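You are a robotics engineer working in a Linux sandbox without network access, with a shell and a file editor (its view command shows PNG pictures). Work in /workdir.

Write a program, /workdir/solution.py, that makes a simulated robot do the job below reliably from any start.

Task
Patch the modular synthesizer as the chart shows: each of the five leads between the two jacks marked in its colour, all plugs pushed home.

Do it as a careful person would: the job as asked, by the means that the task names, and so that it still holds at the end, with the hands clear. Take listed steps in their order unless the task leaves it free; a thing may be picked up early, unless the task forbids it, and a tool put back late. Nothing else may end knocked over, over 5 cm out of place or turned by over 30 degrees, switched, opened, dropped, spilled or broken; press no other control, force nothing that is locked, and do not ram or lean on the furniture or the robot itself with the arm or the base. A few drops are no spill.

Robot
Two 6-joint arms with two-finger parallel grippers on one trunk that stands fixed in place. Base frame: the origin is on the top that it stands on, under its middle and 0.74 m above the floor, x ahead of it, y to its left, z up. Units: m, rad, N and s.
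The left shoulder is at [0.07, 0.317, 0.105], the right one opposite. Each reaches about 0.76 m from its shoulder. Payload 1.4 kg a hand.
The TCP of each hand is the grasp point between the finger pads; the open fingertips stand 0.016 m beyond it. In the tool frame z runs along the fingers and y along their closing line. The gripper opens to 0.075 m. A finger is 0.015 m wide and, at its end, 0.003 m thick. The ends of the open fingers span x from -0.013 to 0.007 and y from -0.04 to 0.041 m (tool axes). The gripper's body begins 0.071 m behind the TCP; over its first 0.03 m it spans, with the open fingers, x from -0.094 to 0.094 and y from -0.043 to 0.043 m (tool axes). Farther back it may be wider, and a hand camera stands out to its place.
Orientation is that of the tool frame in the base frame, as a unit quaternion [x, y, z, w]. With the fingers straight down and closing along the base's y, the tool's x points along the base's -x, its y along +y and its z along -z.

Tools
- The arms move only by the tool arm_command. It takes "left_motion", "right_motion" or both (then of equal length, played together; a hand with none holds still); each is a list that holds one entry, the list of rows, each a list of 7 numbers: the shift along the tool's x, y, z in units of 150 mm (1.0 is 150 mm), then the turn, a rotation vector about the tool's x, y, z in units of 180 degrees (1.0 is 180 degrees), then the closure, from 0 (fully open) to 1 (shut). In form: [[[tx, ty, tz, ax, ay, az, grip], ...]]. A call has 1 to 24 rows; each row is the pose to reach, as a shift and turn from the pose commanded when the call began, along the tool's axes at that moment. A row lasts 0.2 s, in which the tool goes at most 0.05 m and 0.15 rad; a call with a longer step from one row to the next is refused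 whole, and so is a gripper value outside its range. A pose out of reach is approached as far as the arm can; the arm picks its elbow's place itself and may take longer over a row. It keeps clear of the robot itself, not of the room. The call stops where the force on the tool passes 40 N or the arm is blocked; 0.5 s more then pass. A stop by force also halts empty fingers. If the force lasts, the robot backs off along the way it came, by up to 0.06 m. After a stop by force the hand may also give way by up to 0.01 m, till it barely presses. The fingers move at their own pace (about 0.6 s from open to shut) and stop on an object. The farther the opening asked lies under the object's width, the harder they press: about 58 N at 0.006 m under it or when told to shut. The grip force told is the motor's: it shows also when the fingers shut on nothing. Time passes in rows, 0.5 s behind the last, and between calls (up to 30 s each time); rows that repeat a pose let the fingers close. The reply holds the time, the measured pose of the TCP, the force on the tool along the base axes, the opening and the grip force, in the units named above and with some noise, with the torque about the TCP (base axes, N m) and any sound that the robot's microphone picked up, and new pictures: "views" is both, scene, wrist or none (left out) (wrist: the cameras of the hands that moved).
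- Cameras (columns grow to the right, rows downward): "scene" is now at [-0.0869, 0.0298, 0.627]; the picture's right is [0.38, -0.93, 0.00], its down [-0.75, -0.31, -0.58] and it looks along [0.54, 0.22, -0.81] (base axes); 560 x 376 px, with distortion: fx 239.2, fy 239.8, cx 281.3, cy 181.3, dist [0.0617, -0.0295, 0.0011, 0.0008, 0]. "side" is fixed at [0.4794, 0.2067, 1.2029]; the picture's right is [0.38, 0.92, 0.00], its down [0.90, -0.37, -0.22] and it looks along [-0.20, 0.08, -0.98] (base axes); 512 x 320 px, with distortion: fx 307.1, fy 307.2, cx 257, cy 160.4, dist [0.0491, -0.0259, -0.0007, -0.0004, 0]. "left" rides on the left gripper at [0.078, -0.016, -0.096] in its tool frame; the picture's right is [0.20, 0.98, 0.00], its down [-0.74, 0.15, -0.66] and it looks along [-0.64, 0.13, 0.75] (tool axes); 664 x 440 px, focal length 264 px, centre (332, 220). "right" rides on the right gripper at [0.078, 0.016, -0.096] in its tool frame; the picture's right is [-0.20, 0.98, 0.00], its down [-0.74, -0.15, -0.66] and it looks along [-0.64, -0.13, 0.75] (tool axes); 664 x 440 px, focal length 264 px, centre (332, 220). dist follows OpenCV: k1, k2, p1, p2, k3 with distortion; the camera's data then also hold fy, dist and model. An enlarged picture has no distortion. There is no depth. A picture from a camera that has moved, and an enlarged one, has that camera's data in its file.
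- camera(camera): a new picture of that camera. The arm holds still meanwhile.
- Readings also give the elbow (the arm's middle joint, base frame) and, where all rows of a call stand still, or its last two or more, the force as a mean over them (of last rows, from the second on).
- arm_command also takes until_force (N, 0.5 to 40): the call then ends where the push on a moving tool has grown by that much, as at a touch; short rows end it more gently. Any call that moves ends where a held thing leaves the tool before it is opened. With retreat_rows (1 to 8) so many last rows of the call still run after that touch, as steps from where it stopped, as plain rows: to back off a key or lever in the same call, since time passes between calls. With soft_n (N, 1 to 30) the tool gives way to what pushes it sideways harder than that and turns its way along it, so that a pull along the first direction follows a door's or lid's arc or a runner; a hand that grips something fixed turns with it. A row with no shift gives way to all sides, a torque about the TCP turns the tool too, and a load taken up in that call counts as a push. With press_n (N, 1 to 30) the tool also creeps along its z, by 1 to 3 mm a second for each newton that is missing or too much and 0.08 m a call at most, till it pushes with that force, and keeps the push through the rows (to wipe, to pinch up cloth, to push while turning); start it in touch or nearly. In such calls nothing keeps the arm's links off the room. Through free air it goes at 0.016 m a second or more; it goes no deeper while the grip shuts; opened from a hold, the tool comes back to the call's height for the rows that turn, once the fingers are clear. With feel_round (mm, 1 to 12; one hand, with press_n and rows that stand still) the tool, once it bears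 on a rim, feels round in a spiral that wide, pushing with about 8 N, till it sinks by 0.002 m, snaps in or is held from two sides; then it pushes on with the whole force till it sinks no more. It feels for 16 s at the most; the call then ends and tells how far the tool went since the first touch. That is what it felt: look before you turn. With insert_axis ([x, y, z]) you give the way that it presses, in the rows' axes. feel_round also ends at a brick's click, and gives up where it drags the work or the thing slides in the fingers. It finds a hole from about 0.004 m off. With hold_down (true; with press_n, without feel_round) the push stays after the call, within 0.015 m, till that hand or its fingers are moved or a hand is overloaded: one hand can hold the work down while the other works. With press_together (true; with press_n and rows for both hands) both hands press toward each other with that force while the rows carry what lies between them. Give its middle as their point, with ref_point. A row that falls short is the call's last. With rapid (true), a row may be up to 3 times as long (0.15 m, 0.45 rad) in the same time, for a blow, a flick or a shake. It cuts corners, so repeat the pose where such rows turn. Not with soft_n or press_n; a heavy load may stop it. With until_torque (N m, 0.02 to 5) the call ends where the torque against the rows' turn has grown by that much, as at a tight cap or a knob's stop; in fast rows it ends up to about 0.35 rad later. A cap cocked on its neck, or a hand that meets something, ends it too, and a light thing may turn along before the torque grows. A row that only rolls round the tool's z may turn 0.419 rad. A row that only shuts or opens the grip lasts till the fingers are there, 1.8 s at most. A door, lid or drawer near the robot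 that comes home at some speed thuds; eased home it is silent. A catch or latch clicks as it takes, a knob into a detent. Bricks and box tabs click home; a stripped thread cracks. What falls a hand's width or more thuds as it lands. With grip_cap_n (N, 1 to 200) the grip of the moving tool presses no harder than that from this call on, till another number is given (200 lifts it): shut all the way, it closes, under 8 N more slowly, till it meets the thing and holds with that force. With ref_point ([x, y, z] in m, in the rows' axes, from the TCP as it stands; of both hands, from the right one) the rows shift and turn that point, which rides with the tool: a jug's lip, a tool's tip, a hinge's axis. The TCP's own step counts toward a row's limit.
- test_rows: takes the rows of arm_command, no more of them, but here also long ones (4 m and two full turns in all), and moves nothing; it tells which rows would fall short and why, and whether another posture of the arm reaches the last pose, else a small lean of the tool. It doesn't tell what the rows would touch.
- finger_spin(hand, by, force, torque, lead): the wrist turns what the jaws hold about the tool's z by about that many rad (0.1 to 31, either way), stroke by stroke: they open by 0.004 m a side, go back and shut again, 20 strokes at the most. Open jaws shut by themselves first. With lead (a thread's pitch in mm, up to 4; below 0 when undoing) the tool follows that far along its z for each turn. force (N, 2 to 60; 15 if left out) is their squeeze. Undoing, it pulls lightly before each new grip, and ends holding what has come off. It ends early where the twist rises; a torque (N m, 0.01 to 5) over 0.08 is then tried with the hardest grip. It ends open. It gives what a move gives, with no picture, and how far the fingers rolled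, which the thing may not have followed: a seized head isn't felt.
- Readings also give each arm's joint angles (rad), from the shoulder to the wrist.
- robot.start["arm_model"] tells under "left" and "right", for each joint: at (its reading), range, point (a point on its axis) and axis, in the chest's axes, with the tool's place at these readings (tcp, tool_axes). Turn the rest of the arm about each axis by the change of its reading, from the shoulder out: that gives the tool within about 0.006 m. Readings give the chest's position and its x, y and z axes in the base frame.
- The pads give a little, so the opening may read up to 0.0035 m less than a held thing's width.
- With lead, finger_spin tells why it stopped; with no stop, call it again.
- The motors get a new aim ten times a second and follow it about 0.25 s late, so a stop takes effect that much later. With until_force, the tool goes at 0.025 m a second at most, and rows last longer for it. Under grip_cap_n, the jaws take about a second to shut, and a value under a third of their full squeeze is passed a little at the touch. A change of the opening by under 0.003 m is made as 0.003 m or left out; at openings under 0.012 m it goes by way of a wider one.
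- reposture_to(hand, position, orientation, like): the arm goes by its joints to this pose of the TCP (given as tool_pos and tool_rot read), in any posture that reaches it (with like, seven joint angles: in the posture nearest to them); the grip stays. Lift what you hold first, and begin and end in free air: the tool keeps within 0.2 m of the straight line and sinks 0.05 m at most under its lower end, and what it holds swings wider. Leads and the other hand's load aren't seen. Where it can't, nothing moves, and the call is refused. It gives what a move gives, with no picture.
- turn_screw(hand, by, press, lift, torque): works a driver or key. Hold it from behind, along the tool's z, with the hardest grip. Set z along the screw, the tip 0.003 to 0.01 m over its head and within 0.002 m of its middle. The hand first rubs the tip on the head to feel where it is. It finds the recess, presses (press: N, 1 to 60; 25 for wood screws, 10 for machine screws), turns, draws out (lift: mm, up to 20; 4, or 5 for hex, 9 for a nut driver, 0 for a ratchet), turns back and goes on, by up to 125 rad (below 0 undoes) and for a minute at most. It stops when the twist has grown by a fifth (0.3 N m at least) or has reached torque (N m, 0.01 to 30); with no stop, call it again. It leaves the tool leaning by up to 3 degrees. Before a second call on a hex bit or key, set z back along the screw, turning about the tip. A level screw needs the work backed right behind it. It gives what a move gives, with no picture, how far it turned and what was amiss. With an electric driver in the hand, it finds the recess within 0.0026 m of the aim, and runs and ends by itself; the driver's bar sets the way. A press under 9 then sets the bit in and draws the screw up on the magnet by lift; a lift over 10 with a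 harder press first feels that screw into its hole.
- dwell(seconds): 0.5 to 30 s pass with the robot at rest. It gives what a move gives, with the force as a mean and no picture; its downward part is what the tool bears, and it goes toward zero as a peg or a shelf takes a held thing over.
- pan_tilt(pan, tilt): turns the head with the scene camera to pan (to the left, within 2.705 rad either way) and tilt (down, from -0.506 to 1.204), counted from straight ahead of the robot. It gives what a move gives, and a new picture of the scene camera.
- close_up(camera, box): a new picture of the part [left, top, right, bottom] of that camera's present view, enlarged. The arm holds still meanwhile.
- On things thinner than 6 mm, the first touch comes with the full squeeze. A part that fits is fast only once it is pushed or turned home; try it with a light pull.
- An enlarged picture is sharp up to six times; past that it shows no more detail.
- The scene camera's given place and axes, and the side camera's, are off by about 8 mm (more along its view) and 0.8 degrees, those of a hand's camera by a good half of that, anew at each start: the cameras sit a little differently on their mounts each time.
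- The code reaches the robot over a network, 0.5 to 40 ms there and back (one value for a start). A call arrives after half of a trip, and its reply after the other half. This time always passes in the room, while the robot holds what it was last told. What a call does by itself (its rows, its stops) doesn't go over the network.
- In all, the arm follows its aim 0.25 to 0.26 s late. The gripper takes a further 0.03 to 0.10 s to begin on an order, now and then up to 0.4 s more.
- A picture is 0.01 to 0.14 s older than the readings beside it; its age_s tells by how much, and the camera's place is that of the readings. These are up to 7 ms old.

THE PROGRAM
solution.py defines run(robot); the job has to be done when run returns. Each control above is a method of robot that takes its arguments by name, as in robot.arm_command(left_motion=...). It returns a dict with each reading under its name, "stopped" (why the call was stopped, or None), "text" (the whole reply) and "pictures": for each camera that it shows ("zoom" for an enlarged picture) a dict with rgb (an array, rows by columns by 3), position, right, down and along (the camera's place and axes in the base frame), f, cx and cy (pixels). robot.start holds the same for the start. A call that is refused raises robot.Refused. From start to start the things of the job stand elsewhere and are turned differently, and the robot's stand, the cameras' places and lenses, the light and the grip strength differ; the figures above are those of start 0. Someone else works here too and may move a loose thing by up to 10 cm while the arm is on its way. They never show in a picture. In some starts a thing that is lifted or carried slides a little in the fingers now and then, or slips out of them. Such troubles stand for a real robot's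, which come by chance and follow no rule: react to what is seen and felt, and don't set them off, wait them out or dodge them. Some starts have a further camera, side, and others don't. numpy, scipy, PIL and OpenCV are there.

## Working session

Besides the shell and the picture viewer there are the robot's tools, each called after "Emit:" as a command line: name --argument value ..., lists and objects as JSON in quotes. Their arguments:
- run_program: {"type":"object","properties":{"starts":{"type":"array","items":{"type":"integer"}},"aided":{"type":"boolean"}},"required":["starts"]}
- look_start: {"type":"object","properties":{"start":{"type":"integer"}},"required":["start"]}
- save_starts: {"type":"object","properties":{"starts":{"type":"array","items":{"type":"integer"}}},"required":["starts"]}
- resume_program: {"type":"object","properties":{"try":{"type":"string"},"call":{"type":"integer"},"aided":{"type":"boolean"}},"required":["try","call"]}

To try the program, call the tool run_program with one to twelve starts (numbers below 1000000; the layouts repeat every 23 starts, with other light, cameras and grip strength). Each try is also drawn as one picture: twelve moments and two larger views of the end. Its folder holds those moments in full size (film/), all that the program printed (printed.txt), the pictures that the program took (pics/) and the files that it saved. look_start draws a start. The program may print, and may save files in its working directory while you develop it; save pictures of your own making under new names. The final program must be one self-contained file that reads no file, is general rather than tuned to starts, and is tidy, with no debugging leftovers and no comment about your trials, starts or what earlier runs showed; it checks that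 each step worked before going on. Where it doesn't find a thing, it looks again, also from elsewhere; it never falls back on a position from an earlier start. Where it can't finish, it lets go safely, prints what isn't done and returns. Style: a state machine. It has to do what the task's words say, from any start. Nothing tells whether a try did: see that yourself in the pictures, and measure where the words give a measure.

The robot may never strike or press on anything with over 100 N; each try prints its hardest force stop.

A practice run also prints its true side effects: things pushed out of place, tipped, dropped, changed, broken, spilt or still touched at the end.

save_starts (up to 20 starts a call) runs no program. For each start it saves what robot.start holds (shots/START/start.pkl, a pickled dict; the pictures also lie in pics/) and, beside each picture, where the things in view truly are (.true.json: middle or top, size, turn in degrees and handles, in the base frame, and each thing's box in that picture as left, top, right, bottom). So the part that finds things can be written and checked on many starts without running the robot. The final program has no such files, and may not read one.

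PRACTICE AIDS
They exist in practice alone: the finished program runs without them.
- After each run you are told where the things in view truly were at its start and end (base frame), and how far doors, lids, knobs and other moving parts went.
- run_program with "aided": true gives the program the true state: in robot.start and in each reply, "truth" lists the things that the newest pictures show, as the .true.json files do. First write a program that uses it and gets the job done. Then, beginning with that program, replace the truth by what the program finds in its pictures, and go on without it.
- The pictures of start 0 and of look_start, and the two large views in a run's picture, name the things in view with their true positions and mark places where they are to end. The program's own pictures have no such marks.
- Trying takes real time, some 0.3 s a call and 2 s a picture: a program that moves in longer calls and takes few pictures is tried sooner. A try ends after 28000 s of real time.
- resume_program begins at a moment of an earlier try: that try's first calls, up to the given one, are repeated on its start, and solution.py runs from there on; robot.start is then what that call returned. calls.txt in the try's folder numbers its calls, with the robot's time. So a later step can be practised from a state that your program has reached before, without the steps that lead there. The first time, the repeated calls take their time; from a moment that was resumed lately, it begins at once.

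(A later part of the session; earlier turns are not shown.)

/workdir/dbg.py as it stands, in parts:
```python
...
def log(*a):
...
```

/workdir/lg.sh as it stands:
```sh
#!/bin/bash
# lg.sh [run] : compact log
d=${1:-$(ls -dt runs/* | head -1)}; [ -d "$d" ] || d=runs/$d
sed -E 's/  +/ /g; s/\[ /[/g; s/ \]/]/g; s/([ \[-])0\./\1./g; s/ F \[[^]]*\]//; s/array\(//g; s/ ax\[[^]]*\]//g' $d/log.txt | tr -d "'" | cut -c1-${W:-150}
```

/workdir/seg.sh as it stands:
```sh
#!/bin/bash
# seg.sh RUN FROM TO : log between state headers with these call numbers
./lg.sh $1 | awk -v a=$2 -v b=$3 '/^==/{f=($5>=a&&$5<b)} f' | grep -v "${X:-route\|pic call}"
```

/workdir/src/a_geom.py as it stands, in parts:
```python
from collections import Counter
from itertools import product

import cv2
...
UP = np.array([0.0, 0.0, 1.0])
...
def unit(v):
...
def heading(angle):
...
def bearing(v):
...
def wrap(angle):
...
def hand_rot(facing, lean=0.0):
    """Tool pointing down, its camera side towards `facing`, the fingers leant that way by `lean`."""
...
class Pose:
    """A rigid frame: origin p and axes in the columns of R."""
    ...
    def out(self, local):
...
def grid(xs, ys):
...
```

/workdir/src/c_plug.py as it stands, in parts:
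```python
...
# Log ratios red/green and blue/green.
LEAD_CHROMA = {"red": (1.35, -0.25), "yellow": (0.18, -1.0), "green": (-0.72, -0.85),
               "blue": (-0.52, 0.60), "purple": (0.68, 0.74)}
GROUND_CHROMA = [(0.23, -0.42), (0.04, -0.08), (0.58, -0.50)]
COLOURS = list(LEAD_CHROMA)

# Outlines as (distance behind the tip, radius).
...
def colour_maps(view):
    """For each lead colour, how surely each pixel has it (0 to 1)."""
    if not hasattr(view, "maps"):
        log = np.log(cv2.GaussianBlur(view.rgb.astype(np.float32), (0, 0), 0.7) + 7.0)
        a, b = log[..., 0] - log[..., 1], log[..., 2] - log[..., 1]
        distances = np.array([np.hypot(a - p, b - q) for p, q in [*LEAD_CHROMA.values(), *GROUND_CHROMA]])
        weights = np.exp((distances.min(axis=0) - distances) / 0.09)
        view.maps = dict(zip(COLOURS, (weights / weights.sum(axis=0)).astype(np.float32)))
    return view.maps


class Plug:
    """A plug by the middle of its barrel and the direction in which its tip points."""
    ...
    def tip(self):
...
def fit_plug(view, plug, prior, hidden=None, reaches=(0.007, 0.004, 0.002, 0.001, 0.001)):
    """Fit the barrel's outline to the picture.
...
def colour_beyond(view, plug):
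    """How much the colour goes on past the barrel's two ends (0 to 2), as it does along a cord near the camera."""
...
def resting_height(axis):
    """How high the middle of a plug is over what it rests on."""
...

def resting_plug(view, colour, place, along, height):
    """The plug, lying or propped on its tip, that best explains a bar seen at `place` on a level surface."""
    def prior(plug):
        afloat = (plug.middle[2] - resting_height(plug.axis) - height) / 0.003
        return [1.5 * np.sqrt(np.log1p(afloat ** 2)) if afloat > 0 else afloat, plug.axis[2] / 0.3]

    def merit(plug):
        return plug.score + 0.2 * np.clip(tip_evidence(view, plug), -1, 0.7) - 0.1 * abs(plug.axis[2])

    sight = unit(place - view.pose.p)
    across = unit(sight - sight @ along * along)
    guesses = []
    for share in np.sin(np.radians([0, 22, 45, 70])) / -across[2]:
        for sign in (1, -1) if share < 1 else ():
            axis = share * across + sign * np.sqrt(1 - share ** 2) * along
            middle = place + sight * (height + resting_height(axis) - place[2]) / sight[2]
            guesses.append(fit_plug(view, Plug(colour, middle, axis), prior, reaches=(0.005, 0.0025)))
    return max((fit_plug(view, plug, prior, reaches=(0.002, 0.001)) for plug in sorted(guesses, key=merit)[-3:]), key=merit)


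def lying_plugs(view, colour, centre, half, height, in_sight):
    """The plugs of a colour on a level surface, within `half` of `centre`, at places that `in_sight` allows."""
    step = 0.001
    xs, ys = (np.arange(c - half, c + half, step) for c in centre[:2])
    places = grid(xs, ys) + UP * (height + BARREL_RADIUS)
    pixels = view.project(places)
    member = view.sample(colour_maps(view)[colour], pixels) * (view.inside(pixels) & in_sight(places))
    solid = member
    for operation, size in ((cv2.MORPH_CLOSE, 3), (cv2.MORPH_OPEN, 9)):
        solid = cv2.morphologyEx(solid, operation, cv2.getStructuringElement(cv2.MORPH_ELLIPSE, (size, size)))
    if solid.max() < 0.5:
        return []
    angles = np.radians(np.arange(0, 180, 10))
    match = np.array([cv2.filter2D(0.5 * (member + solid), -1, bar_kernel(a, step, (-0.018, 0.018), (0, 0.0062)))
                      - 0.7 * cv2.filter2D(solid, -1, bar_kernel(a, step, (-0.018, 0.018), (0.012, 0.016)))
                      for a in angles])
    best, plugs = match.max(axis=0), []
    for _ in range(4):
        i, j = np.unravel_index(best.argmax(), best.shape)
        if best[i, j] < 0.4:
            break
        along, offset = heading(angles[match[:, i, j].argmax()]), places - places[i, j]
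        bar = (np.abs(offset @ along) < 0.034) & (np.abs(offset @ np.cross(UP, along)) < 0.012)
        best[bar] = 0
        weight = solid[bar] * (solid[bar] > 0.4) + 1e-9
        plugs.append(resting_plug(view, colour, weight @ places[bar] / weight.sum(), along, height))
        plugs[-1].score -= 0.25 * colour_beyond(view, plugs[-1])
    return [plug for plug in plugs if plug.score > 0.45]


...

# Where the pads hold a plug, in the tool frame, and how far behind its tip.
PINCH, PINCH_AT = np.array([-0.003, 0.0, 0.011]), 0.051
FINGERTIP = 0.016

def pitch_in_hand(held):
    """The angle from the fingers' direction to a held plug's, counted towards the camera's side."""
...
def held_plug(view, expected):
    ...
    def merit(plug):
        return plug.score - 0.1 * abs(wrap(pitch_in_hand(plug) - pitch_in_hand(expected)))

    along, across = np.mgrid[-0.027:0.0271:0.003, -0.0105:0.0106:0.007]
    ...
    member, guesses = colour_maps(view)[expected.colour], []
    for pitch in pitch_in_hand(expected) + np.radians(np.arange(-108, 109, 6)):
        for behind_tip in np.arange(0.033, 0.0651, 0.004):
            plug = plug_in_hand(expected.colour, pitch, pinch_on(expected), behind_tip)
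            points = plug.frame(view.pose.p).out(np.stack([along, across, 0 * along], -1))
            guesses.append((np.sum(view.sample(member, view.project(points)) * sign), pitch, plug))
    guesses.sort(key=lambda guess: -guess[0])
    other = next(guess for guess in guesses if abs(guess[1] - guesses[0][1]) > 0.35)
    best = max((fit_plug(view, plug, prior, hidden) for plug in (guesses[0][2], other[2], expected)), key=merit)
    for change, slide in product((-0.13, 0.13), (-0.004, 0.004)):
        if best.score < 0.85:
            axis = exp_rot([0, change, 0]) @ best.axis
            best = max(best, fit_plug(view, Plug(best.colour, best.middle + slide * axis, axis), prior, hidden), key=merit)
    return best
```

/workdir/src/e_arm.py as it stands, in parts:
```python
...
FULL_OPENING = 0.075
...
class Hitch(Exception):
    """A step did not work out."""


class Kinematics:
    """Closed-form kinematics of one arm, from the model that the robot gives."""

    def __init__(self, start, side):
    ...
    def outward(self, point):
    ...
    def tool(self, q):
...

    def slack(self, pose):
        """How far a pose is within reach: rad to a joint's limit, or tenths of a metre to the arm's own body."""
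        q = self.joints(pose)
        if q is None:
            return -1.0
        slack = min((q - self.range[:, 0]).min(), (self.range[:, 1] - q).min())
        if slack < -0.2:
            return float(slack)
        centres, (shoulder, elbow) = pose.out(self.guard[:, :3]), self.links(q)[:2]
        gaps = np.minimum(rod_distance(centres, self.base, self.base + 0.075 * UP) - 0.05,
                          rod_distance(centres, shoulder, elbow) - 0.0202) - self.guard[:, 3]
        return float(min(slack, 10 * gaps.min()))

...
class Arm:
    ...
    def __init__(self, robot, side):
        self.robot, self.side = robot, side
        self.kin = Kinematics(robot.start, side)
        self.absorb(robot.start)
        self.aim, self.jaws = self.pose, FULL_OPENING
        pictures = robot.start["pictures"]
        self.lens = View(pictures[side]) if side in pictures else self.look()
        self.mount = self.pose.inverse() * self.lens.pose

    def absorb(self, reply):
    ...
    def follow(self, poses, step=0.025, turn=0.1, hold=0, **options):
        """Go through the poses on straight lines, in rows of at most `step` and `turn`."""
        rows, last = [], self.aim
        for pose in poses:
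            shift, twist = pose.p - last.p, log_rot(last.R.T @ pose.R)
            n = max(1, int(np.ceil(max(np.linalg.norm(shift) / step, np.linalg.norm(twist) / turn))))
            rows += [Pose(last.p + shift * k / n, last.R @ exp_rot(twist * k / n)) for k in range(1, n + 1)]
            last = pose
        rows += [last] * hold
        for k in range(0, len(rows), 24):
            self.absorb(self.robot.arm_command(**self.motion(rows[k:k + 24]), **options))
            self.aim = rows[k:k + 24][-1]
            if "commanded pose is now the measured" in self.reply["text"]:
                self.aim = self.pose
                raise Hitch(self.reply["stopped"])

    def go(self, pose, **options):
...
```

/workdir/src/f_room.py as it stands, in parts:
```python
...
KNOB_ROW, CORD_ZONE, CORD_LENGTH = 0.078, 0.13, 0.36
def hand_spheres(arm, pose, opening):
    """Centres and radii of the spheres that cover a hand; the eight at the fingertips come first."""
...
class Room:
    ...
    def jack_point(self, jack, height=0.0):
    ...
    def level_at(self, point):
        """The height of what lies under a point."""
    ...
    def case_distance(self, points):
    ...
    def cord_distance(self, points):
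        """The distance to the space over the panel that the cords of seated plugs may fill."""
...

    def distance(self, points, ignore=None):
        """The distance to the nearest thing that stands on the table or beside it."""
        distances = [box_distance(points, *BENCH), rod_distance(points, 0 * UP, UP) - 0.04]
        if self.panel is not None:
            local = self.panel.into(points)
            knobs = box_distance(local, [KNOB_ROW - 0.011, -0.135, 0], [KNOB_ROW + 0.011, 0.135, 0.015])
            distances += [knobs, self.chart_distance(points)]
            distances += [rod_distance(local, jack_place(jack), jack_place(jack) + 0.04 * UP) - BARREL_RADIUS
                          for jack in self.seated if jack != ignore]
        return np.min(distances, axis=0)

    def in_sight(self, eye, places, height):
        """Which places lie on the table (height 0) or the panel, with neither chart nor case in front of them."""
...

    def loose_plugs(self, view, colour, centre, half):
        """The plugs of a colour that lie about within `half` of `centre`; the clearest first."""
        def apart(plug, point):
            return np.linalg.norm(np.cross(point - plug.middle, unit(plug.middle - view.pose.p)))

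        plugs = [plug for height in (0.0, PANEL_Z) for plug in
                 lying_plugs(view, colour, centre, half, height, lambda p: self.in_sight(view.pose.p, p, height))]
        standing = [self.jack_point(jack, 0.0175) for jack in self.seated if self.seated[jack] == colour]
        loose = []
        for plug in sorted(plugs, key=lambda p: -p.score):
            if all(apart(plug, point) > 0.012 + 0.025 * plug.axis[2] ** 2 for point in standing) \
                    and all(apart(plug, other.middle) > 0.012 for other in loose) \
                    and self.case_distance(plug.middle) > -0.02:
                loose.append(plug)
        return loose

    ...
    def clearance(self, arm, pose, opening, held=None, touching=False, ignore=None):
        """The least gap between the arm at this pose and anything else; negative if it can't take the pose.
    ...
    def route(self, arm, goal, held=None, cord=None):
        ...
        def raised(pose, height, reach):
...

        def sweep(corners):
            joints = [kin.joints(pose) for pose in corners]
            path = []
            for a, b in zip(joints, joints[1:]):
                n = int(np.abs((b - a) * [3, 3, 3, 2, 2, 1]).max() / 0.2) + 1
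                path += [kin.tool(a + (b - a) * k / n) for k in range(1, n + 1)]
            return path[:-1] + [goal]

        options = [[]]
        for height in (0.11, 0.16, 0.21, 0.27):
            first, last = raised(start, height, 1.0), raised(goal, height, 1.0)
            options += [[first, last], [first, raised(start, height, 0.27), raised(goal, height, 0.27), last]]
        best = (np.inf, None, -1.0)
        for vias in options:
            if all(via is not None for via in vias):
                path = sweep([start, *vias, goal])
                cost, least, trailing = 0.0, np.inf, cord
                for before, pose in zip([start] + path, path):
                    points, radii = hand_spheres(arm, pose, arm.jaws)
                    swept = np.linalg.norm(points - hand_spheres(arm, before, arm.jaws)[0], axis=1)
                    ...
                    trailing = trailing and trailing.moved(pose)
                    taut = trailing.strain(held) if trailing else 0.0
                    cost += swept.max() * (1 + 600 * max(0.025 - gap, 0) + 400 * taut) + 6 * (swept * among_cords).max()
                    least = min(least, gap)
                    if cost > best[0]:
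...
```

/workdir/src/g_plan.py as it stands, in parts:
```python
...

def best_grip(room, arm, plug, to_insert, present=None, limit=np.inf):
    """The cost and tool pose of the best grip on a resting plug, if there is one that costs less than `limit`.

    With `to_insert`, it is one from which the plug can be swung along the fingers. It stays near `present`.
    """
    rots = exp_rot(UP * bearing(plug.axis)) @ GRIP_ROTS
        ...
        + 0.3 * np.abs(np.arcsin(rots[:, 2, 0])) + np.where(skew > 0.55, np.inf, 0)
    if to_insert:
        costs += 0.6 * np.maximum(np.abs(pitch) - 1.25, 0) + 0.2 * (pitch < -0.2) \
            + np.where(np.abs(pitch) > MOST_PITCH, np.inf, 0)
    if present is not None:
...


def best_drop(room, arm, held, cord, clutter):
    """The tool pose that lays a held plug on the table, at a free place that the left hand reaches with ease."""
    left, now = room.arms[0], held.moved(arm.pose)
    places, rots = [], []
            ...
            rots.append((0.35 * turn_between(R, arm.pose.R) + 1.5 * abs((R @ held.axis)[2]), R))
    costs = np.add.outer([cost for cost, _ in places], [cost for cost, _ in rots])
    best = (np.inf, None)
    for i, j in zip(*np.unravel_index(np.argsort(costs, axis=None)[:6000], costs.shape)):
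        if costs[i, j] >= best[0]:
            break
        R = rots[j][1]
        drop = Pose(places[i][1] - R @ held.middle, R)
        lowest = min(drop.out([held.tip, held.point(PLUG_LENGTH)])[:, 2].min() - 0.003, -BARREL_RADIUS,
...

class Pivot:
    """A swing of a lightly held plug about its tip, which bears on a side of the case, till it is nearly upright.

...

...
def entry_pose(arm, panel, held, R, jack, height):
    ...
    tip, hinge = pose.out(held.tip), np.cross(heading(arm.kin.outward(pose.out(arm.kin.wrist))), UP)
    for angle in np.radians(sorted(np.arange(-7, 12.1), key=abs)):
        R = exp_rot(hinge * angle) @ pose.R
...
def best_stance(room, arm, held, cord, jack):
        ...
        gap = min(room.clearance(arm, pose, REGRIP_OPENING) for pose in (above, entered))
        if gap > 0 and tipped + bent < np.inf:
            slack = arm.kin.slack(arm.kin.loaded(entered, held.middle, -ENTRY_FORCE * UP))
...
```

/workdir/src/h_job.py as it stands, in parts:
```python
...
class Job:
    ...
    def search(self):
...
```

```bash
cd /workdir && cat > prs.py <<'EOF'
import re,sys,glob
for d in sorted(glob.glob('runs/%s_*'%sys.argv[1])):
    L=open(d+'/log.txt').read().split('\n'); out=[]
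    for i,l in enumerate(L):
        if l.startswith('== press'):
            n=0;snap=0;F=0;j=i+1
            while j<len(L) and not L[j].startswith('=='):
                n+=1; snap+='snap' in L[j]
                m=re.search(r'F \[([^\]]*)\]',L[j])
                if m: F=max(F,float(m.group(1).split()[2]))
                j+=1
            seg=L[j:j+6]; st=next((x for x in seg if 'standing' in x),''); pic=next((x for x in seg if 'pic call' in x),'')
            z=[m for m in re.findall(r", ([-\d.]+)\], (\d+)\)",pic) if int(m[1])<10]
            m=re.search(r'rise (-?[\d.]+) s(-?[\d.]+)',st)
            out.append('%s%s:n%d%s F%d r%.1f s%s z%s'%(l.split()[2][0],l.split()[4],n,'S'*snap,F,float(m.group(1))*1e3 if m else 99,m and m.group(2)[1:],max([a[0][3:] for a in z] or ['?'])))
    print(d[-7:],' | '.join(out))
EOF
python3 prs.py 021
```

```text
_start0 y74:n5S F20 r1.0 s.64 z74 | y139:n6S F20 r1.1 s.72 z74 | p224:n6S F20 r1.3 s.91 z74
_start2 y68:n6S F20 r0.3 s.82 z74 | y131:n7S F23 r0.6 s.89 z74 | p218:n7S F19 r0.2 s.00 z74 | p290:n8 F31 r6.1 s.96 z78 | p305:n7S F27 r1.5 s.89 z74 | g406:n5S F20 r0.3 s.68 z74 | b575:n7S F23 r0.2 s.98 z74 | b640:n6S F16 r0.4 s.68 z74 | r721:n6S F24 r0.2 s.95 z74
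_start3 y158:n5S F21 r0.7 s.94 z74 | p278:n5S F22 r-0.0 s.97 z74 | p340:n6S F20 r0.9 s.89 z74 | g411:n7S F31 r0.6 s.99 z74 | g524:n5S F20 r-0.1 s.96 z74 | b617:n4S F19 r0.9 s.96 z74
_start5 y68:n7S F24 r0.5 s.85 z74 | y135:n9S F28 r-0.2 s.94 z74 | p221:n7S F25 r-0.1 s.00 z74 | g456:n6S F19 r0.6 s.99 z74 | g529:n5S F22 r-0.4 s.97 z74 | b597:n7S F24 r-0.0 s.87 z74 | b720:n8 F32 r2.6 s.71 z76 | b735:n4S F19 r0.2 s.68 z74 | r798:n6S F19 r-0.4 s.76 z74 | r860:n5S F20 r0.2 s.99 z74
```

```bash
cd /workdir && cp -r src src_021 && python3 - <<'EOF'
import re
def sub(path,old,new,count=1):
    s=open(path).read(); assert s.count(old)>=1,(path,old[:60]); assert count!=1 or s.count(old)==1,(path,'multi',old[:60]); open(path,'w').write(s.replace(old,new))
P='src/c_plug.py'
sub(P,'''LEAD_CHROMA = {"red": (1.35, -0.25), "yellow": (0.18, -1.0), "green": (-0.72, -0.85),
               "blue": (-0.52, 0.60), "purple": (0.68, 0.74)}
GROUND_CHROMA = [(0.23, -0.42), (0.04, -0.08), (0.58, -0.50)]
COLOURS = list(LEAD_CHROMA)
''','''CHROMA = {"red": [(1.35, -0.25), (0.85, -0.10)], "yellow": [(0.18, -1.0)], "green": [(-0.72, -0.85)],
          "blue": [(-0.52, 0.60)], "purple": [(0.68, 0.74)], "ground": [(0.23, -0.42), (0.04, -0.08), (0.58, -0.50)]}
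''')
sub(P,'''        distances = np.array([np.hypot(a - p, b - q) for p, q in [*LEAD_CHROMA.values(), *GROUND_CHROMA]])
        weights = np.exp((distances.min(axis=0) - distances) / 0.09)
        view.maps = dict(zip(COLOURS, (weights / weights.sum(axis=0)).astype(np.float32)))
''','''        weights = {name: sum(np.exp(-np.hypot(a - p, b - q) / 0.09) for p, q in shades) for name, shades in CHROMA.items()}
        total = sum(weights.values()) + 1e-30
        view.maps = {name: (weight / total).astype(np.float32) for name, weight in weights.items() if name != "ground"}
''')
sub(P,'''def resting_plug(view, colour, place, along, height):
    """The plug, lying or propped on its tip, that best explains a bar seen at `place` on a level surface."""
    def prior(plug):
        afloat = (plug.middle[2] - resting_height(plug.axis) - height) / 0.003
        return [1.5 * np.sqrt(np.log1p(afloat ** 2)) if afloat > 0 else afloat, plug.axis[2] / 0.3]
''','''def off_surface(plug, height):
    """By how many standard deviations a plug fails to rest on a level surface; it may hang by its cord."""
    gap = (plug.middle[2] - resting_height(plug.axis) - height) / 0.003
    return 1.5 * np.sqrt(np.log1p(gap ** 2)) if gap > 0 else gap


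def tracked_plug(view, known, height):
    """The plug that lies or hangs about as it did when it was seen from elsewhere."""
    def prior(plug):
        return [off_surface(plug, height), *(plug.axis - known.axis) / 0.1, *(plug.middle - known.middle) / 0.015]

    shifts = [0 * UP] + [0.011 * heading(angle) for angle in np.radians(np.arange(0, 360, 60))]
    guesses = [fit_plug(view, Plug(known.colour, known.middle + shift, known.axis), prior, reaches=(0.006, 0.003))
               for shift in shifts]
    plug = fit_plug(view, max(guesses, key=lambda guess: guess.score), prior, reaches=(0.002, 0.001))
    plug.score -= 0.25 * colour_beyond(view, plug)
    return plug


def resting_plug(view, colour, place, along, height):
    """The plug, lying or propped on its tip, that best explains a bar seen at `place` on a level surface."""
    def prior(plug):
        return [off_surface(plug, height), plug.axis[2] / 0.3]
''')
sub(P,'''    return [plug for plug in plugs if plug.score > 0.45]
''','''    return plugs
''')
sub(P,'''        return plug.score - 0.1 * abs(wrap(pitch_in_hand(plug) - pitch_in_hand(expected)))
''','''        return plug.score - min(0.1 + 0.6 * expected.score, 0.25 / max(swing(plug), 1e-6)) * swing(plug)

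    def swing(plug):
        return abs(wrap(pitch_in_hand(plug) - pitch_in_hand(expected)))
''')
sub(P,'''    best = max((fit_plug(view, plug, prior, hidden) for plug in (guesses[0][2], other[2], expected)), key=merit)
''','''    fits = [fit_plug(view, plug, prior, hidden) for plug in (guesses[0][2], other[2], expected)]
    best = max(*fits, fit_plug(view, expected, prior, hidden, reaches=(0.0015, 0.001)), key=merit)
''')
sub(P,'''    def merit(plug):
        return plug.score - min(0.1 + 0.6 * expected.score, 0.25 / max(swing(plug), 1e-6)) * swing(plug)

    def swing(plug):
        return abs(wrap(pitch_in_hand(plug) - pitch_in_hand(expected)))
''','''    def merit(plug):
        swing = abs(wrap(pitch_in_hand(plug) - pitch_in_hand(expected)))
        return plug.score - 0.1 * swing - 0.6 * expected.score * min(swing, 0.2)
''')
sub(P,'''PINCH, PINCH_AT = np.array([-0.003, 0.0, 0.011]), 0.051
''','''PINCH, PINCH_AT, CORD_AT = np.array([-0.003, 0.0, 0.011]), 0.051, 0.088
''')
sub(P,"# Where the pads hold a plug, in the tool frame, and how far behind its tip.","# Where the pads hold a plug, in the tool frame, and how far behind its tip: by the barrel, or by the cord.")

P='src/e_arm.py'
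sub(P,'''    """A step did not work out."""
''','''    """A step did not work out."""


class Snag(Hitch):
    """Something holds a hand back."""
''')
sub(P,'''    def slack(self, pose):''','''    def sweep(self, corners):
        """Poses a few centimetres apart that lead through the corners, by even turns of the joints."""
        joints, path = [self.joints(pose) for pose in corners], []
        for a, b in zip(joints, joints[1:]):
            n = int(np.abs((b - a) * [3, 3, 3, 2, 2, 1]).max() / 0.2) + 1
            path += [self.tool(a + (b - a) * k / n) for k in range(1, n + 1)]
        return path[:-1] + corners[-1:]

    def slack(self, pose):''')
sub(P,'''        self.aim, self.jaws = self.pose, FULL_OPENING
''','''        self.aim, self.jaws, self.report = self.pose, FULL_OPENING, ""
''')
sub(P,'''            self.aim = rows[k:k + 24][-1]
            if "commanded pose is now the measured" in self.reply["text"]:
                self.aim = self.pose
                raise Hitch(self.reply["stopped"])
''','''            self.aim, self.report = rows[k:k + 24][-1], self.reply["text"]
            if "commanded pose is now the measured" in self.report:
                self.aim = self.pose
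                raise Hitch(self.reply["stopped"])
            if "out of reach" in self.report:
                self.settle()
                break

    def settle(self):
        """Command the pose that the arm has, after a call that left its command somewhere else."""
        reply, side, self.aim = self.reply, self.side, self.pose
        with suppress(self.robot.Refused):
            self.absorb(self.robot.reposture_to(hand=side, position=reply[side + "_tool_pos"],
                                                orientation=reply[side + "_tool_rot"], like=reply[side + "_joint angles"]))
''')
sub('src/a_geom.py','from itertools import product\n','from contextlib import suppress\nfrom itertools import product, takewhile\n')

P='src/f_room.py'
sub(P,'''    def distance(self, points, ignore=None):''','''    def may_hook(self, arm, pose):
        """Whether the hand's body or camera is so near that the loop of a patched cord could lie over it."""
        points, radii = hand_spheres(arm, pose, 0.0)
        spans = Counter()
        for jack, colour in self.seated.items():
            spans[colour] += np.linalg.norm(points - self.jack_point(jack, 0.045), axis=1)[-8:] - radii[-8:]
        return any(span.min() < CORD_LENGTH + 0.04 for colour, span in spans.items()
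                   if list(self.seated.values()).count(colour) == 2)

    def distance(self, points, ignore=None):''')
sub(P,'''    def loose_plugs(self, view, colour, centre, half):
        """The plugs of a colour that lie about within `half` of `centre`; the clearest first."""
''','''    def loose_plugs(self, view, colour, centre, half, known=None):
        """The plugs of a colour that lie about within `half` of `centre`, or near a `known` one; the clearest first."""
''')
sub(P,'''        standing = [self.jack_point''','''        if known is not None:
            plugs.append(tracked_plug(view, known, self.level_at(known.middle)))
        standing = [self.jack_point''')
sub(P,'''            if all(apart(plug, point) > 0.012 + 0.025 * plug.axis[2] ** 2 for point in standing) \\
                    and all(apart(plug, other.middle) > 0.012 for other in loose) \\
                    and self.case_distance(plug.middle) > -0.02:
''','''            if plug.score > 0.45 and self.case_distance(plug.middle) > -0.02 \\
                    and all(apart(plug, point) > 0.012 + 0.025 * plug.axis[2] ** 2 for point in standing) \\
                    and all(apart(plug, other.middle) > 0.012 for other in loose):
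''')
sub(P,'''        def sweep(corners):
            joints = [kin.joints(pose) for pose in corners]
            path = []
            for a, b in zip(joints, joints[1:]):
                n = int(np.abs((b - a) * [3, 3, 3, 2, 2, 1]).max() / 0.2) + 1
                path += [kin.tool(a + (b - a) * k / n) for k in range(1, n + 1)]
            return path[:-1] + [goal]

''','')
sub(P,'''            options += [[first, last], [first, raised(start, height, 0.27), raised(goal, height, 0.27), last]]
''','''            options += [[first], [first, last], [first, raised(start, height, 0.27), raised(goal, height, 0.27), last]]
''')
sub(P,"path = sweep([start, *vias, goal])","path = kin.sweep([start, *vias, goal])")
sub(P,'''                    cost += swept.max() * (1 + 600 * max(0.025 - gap, 0) + 400 * taut) + 6 * (swept * among_cords).max()
''','''                    tight = 600 * max(0.025 - gap, 0) + 8000 * max(0.008 - gap, 0)
                    cost += swept.max() * (1 + tight + 400 * taut) + 6 * (swept * among_cords).max()
''')

P='src/g_plan.py'
sub(P,'''def best_grip(room, arm, plug, to_insert, present=None, limit=np.inf):
    """The cost and tool pose of the best grip on a resting plug, if there is one that costs less than `limit`.

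    With `to_insert`, it is one from which the plug can be swung along the fingers. It stays near `present`.
    """''','''def best_grip(room, arm, plug, forwards=None, present=None, limit=np.inf):
    """The cost and tool pose of the best grip on a resting plug, if there is one that costs less than `limit`.

    With `forwards`, it is one from which the plug can be swung along the fingers, and that is the cost of having
    its tip on the camera's side. The grip stays near `present`.
    """''')
sub(P,'''    if to_insert:
        costs += 0.6 * np.maximum(np.abs(pitch) - 1.25, 0) + 0.2 * (pitch < -0.2) \\
''','''    if forwards is not None:
        costs += 0.6 * np.maximum(np.abs(pitch) - 1.25, 0) + 0.2 * (pitch < -0.2) + forwards * (pitch > 0.4) \\
''')
sub(P,'''def best_drop(room, arm, held, cord, clutter):
    """The tool pose that lays a held plug on the table, at a free place that the left hand reaches with ease."""
''','''def best_drop(room, arm, held, cord, clutter, outwards):
    """The tool pose that lays a held plug on the table, at a free place that the left hand reaches with ease.

    With `outwards`, the plug points away from that arm, whose hand can then take it with the cord on the camera's side.
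    """
''')
sub(P,'''    costs = np.add.outer([cost for cost, _ in places], [cost for cost, _ in rots])
    best = (np.inf, None)
''','''    costs = np.add.outer([cost for cost, _ in places], [cost for cost, _ in rots])
    pointing = np.array([bearing(R @ held.axis) for _, R in rots])
    for row, (_, place) in zip(costs, places):
        row += 0.6 * cord.fixed * np.abs(wrap(pointing - bearing(place - cord.end))) \\
            + 3 * outwards * np.maximum(np.abs(wrap(pointing - left.kin.outward(place))) - 1.5, 0)
    best = (np.inf, None)
''')
sub(P,'''    for angle in np.radians(sorted(np.arange(-7, 12.1), key=abs)):''','''    for angle in np.radians(sorted(np.arange(-7, 36), key=abs)):''')
sub(P,'''        if gap > 0 and tipped + bent < np.inf:''','''        if gap > 0 and max(tipped, bent) < 0.22:''')
sub(P,'''class Pivot:''','''def lookout(room, arm, spot, earlier):
    """The cost and pose for a clear view of the table round a spot, from elsewhere than the `earlier` eyes."""
    around = spot * [1, 1, 0] + grid(*[np.linspace(-0.08, 0.08, 7)] * 2).reshape(-1, 3)
    around = around[room.case_distance(around) > 0.005]
    sight, options = arm.mount.R @ unit([0, -0.2, 1]), []
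    for facing, lean, distance in product(np.radians(np.arange(0, 360, 15)), np.radians(np.arange(-36, 37, 12)), (0.26, 0.33)):
        R = hand_rot(facing, lean)
        eye = spot - distance * R @ sight
        pose = Pose(eye - R @ arm.mount.p, R)
        cost = 2 * (1 + (R @ sight)[2]) + distance + 0.5 * np.linalg.norm(pose.p - arm.aim.p) \\
            + 0.1 * abs(arm.kin.facing(pose) - arm.kin.facing(arm.aim)) + 5 * max(0.12 - pose.p[2], 0) \\
            + sum(8 * max(0.12 - np.linalg.norm(eye - other), 0) for other in earlier)
        options.append((cost + 3 * (1 - room.in_sight(eye, around, 0).sum() / max(len(around), 1)), pose))
    for cost, pose in sorted(options, key=lambda option: option[0]):
        if arm.kin.slack(pose) > 0.1 and room.clearance(arm, pose, arm.jaws) > 0.025 \\
                and room.cord_distance(hand_spheres(arm, pose, arm.jaws)[0]).min() > 0.01:
            return cost, pose
    return np.inf, None


class Pivot:''')
EOF
grep -n "COLOURS\|LEAD_CHROMA" src/*.py dbg.py dev.py
```

```text
(no output)
```

```bash
cd /workdir && grep -h "snap" runs/021_start*/log.txt | sed 's/.*o 0\.[0-9]* [0-9.]*//' | sort | uniq -c; W=170 X=route ./seg.sh 021_start3 106 140 | grep -v "panel" | cut -c1-150 | head -32
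```

```text
     26  heard: snap
== enter yellow call 113 t130
 l t131.4 p [.223 .215 .12] z [.04 -.28 -.96] f93 err [1.8 -1.2 .9] o .012 52.6
 tip [1.4 -1.3 -10.4] tilt [.2 -.4] k1.000
 l t132.9 p [.222 .216 .111] z [.02 -.26 -.96] f94 err [11.3 -7.4 7.4] o .012 53.4
 l t134.2 p [.222 .215 .112] z [.03 -.27 -.96] f93 err [2.1 -1.8 -.1] o .012 52.9
 pic call 117 camera left (y, [.303, .033, .03], 38) (y, [.223, .207, .086], 1)
 tip [1.1 -.8 -18.5] tilt [.1 .1] k1.000
== regrip yellow call 117 t134
 l t135.3 p [.222 .216 .112] z [.03 -.26 -.96] f94 err [2.1 -1.1 -.] o .0239 .0
 l t136.1 p [.219 .217 .115] z [.03 -.24 -.97] f94 err [.3 -.3 -1.2] o .0239 .1
 l t136.8 p [.22 .217 .117] z [.04 -.24 -.97] f94 err [-.8 .4 -.4] o .0239 .1
 l t138.1 p [.221 .219 .118] z [.05 -.22 -.97] f94 err [.4 2.4 .1] o .0044 52.9
HITCH the plug has left the jack
== recover yellow call 122 t138
 l t139.1 p [.22 .217 .118] z [.04 -.22 -.97] f93 err [. 1. .4] o .0334 .2
 l t140.8 p [.22 .217 .197] z [.13 -.28 -.95] f92 err [-.2 .5 -.3] o .0334 .0
== choose_lead yellow call 124 t141
== search yellow call 124 t141
 l T t143.3 p [.237 .209 .22] z [.27 -.15 -.95] f153 err [-1.3 -1. .] o .0334 .1
 pic call 126 camera left (y, [.302, .033, .03], 38) (y, [.223, .207, .086], 1)
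 loose [yellow [.2161 .2049 .1084] dir-24 pitch171 s0.60]
 grip (left, True, yellow [.2161 .2049 .1084] dir-24 pitch171 s0.60, [., ., -1.]), 159)
== approach yellow call 126 t143
 l T t144.8 p [.214 .205 .186] z [.14 -.08 -.99] f159 err [1.1 -.9 .6] o .0334 .0
 pic call 128 close_up left (y, [.302, .033, .03], 38) (y, [.223, .207, .086], 1)
 loose [yellow [.2152 .2017 .1051] dir-19 pitch174 s0.71]
 grip (left, True, yellow [.2152 .2017 .1051] dir-19 pitch174 s0.71, [., ., -1.]), 156)
 l t146.4 p [.213 .202 .142] z [.01 -.01 -1.] f156 err [1. -1.1 2.5] o .0334 .4
 pic call 130 close_up left (y, [.302, .033, .03], 38) (y, [.223, .207, .086], 0)
 loose [yellow [.2154 .2028 .1029] dir-47 pitch177 s0.92]
 grip (left, True, yellow [.2154 .2028 .1029] dir-47 pitch177 s0.92, [., ., -1.]), 152)
 l t147.6 p [.213 .203 .139] z [. -.01 -1.] f153 err [.5 -1.7 1.9] o .0334 .2
```

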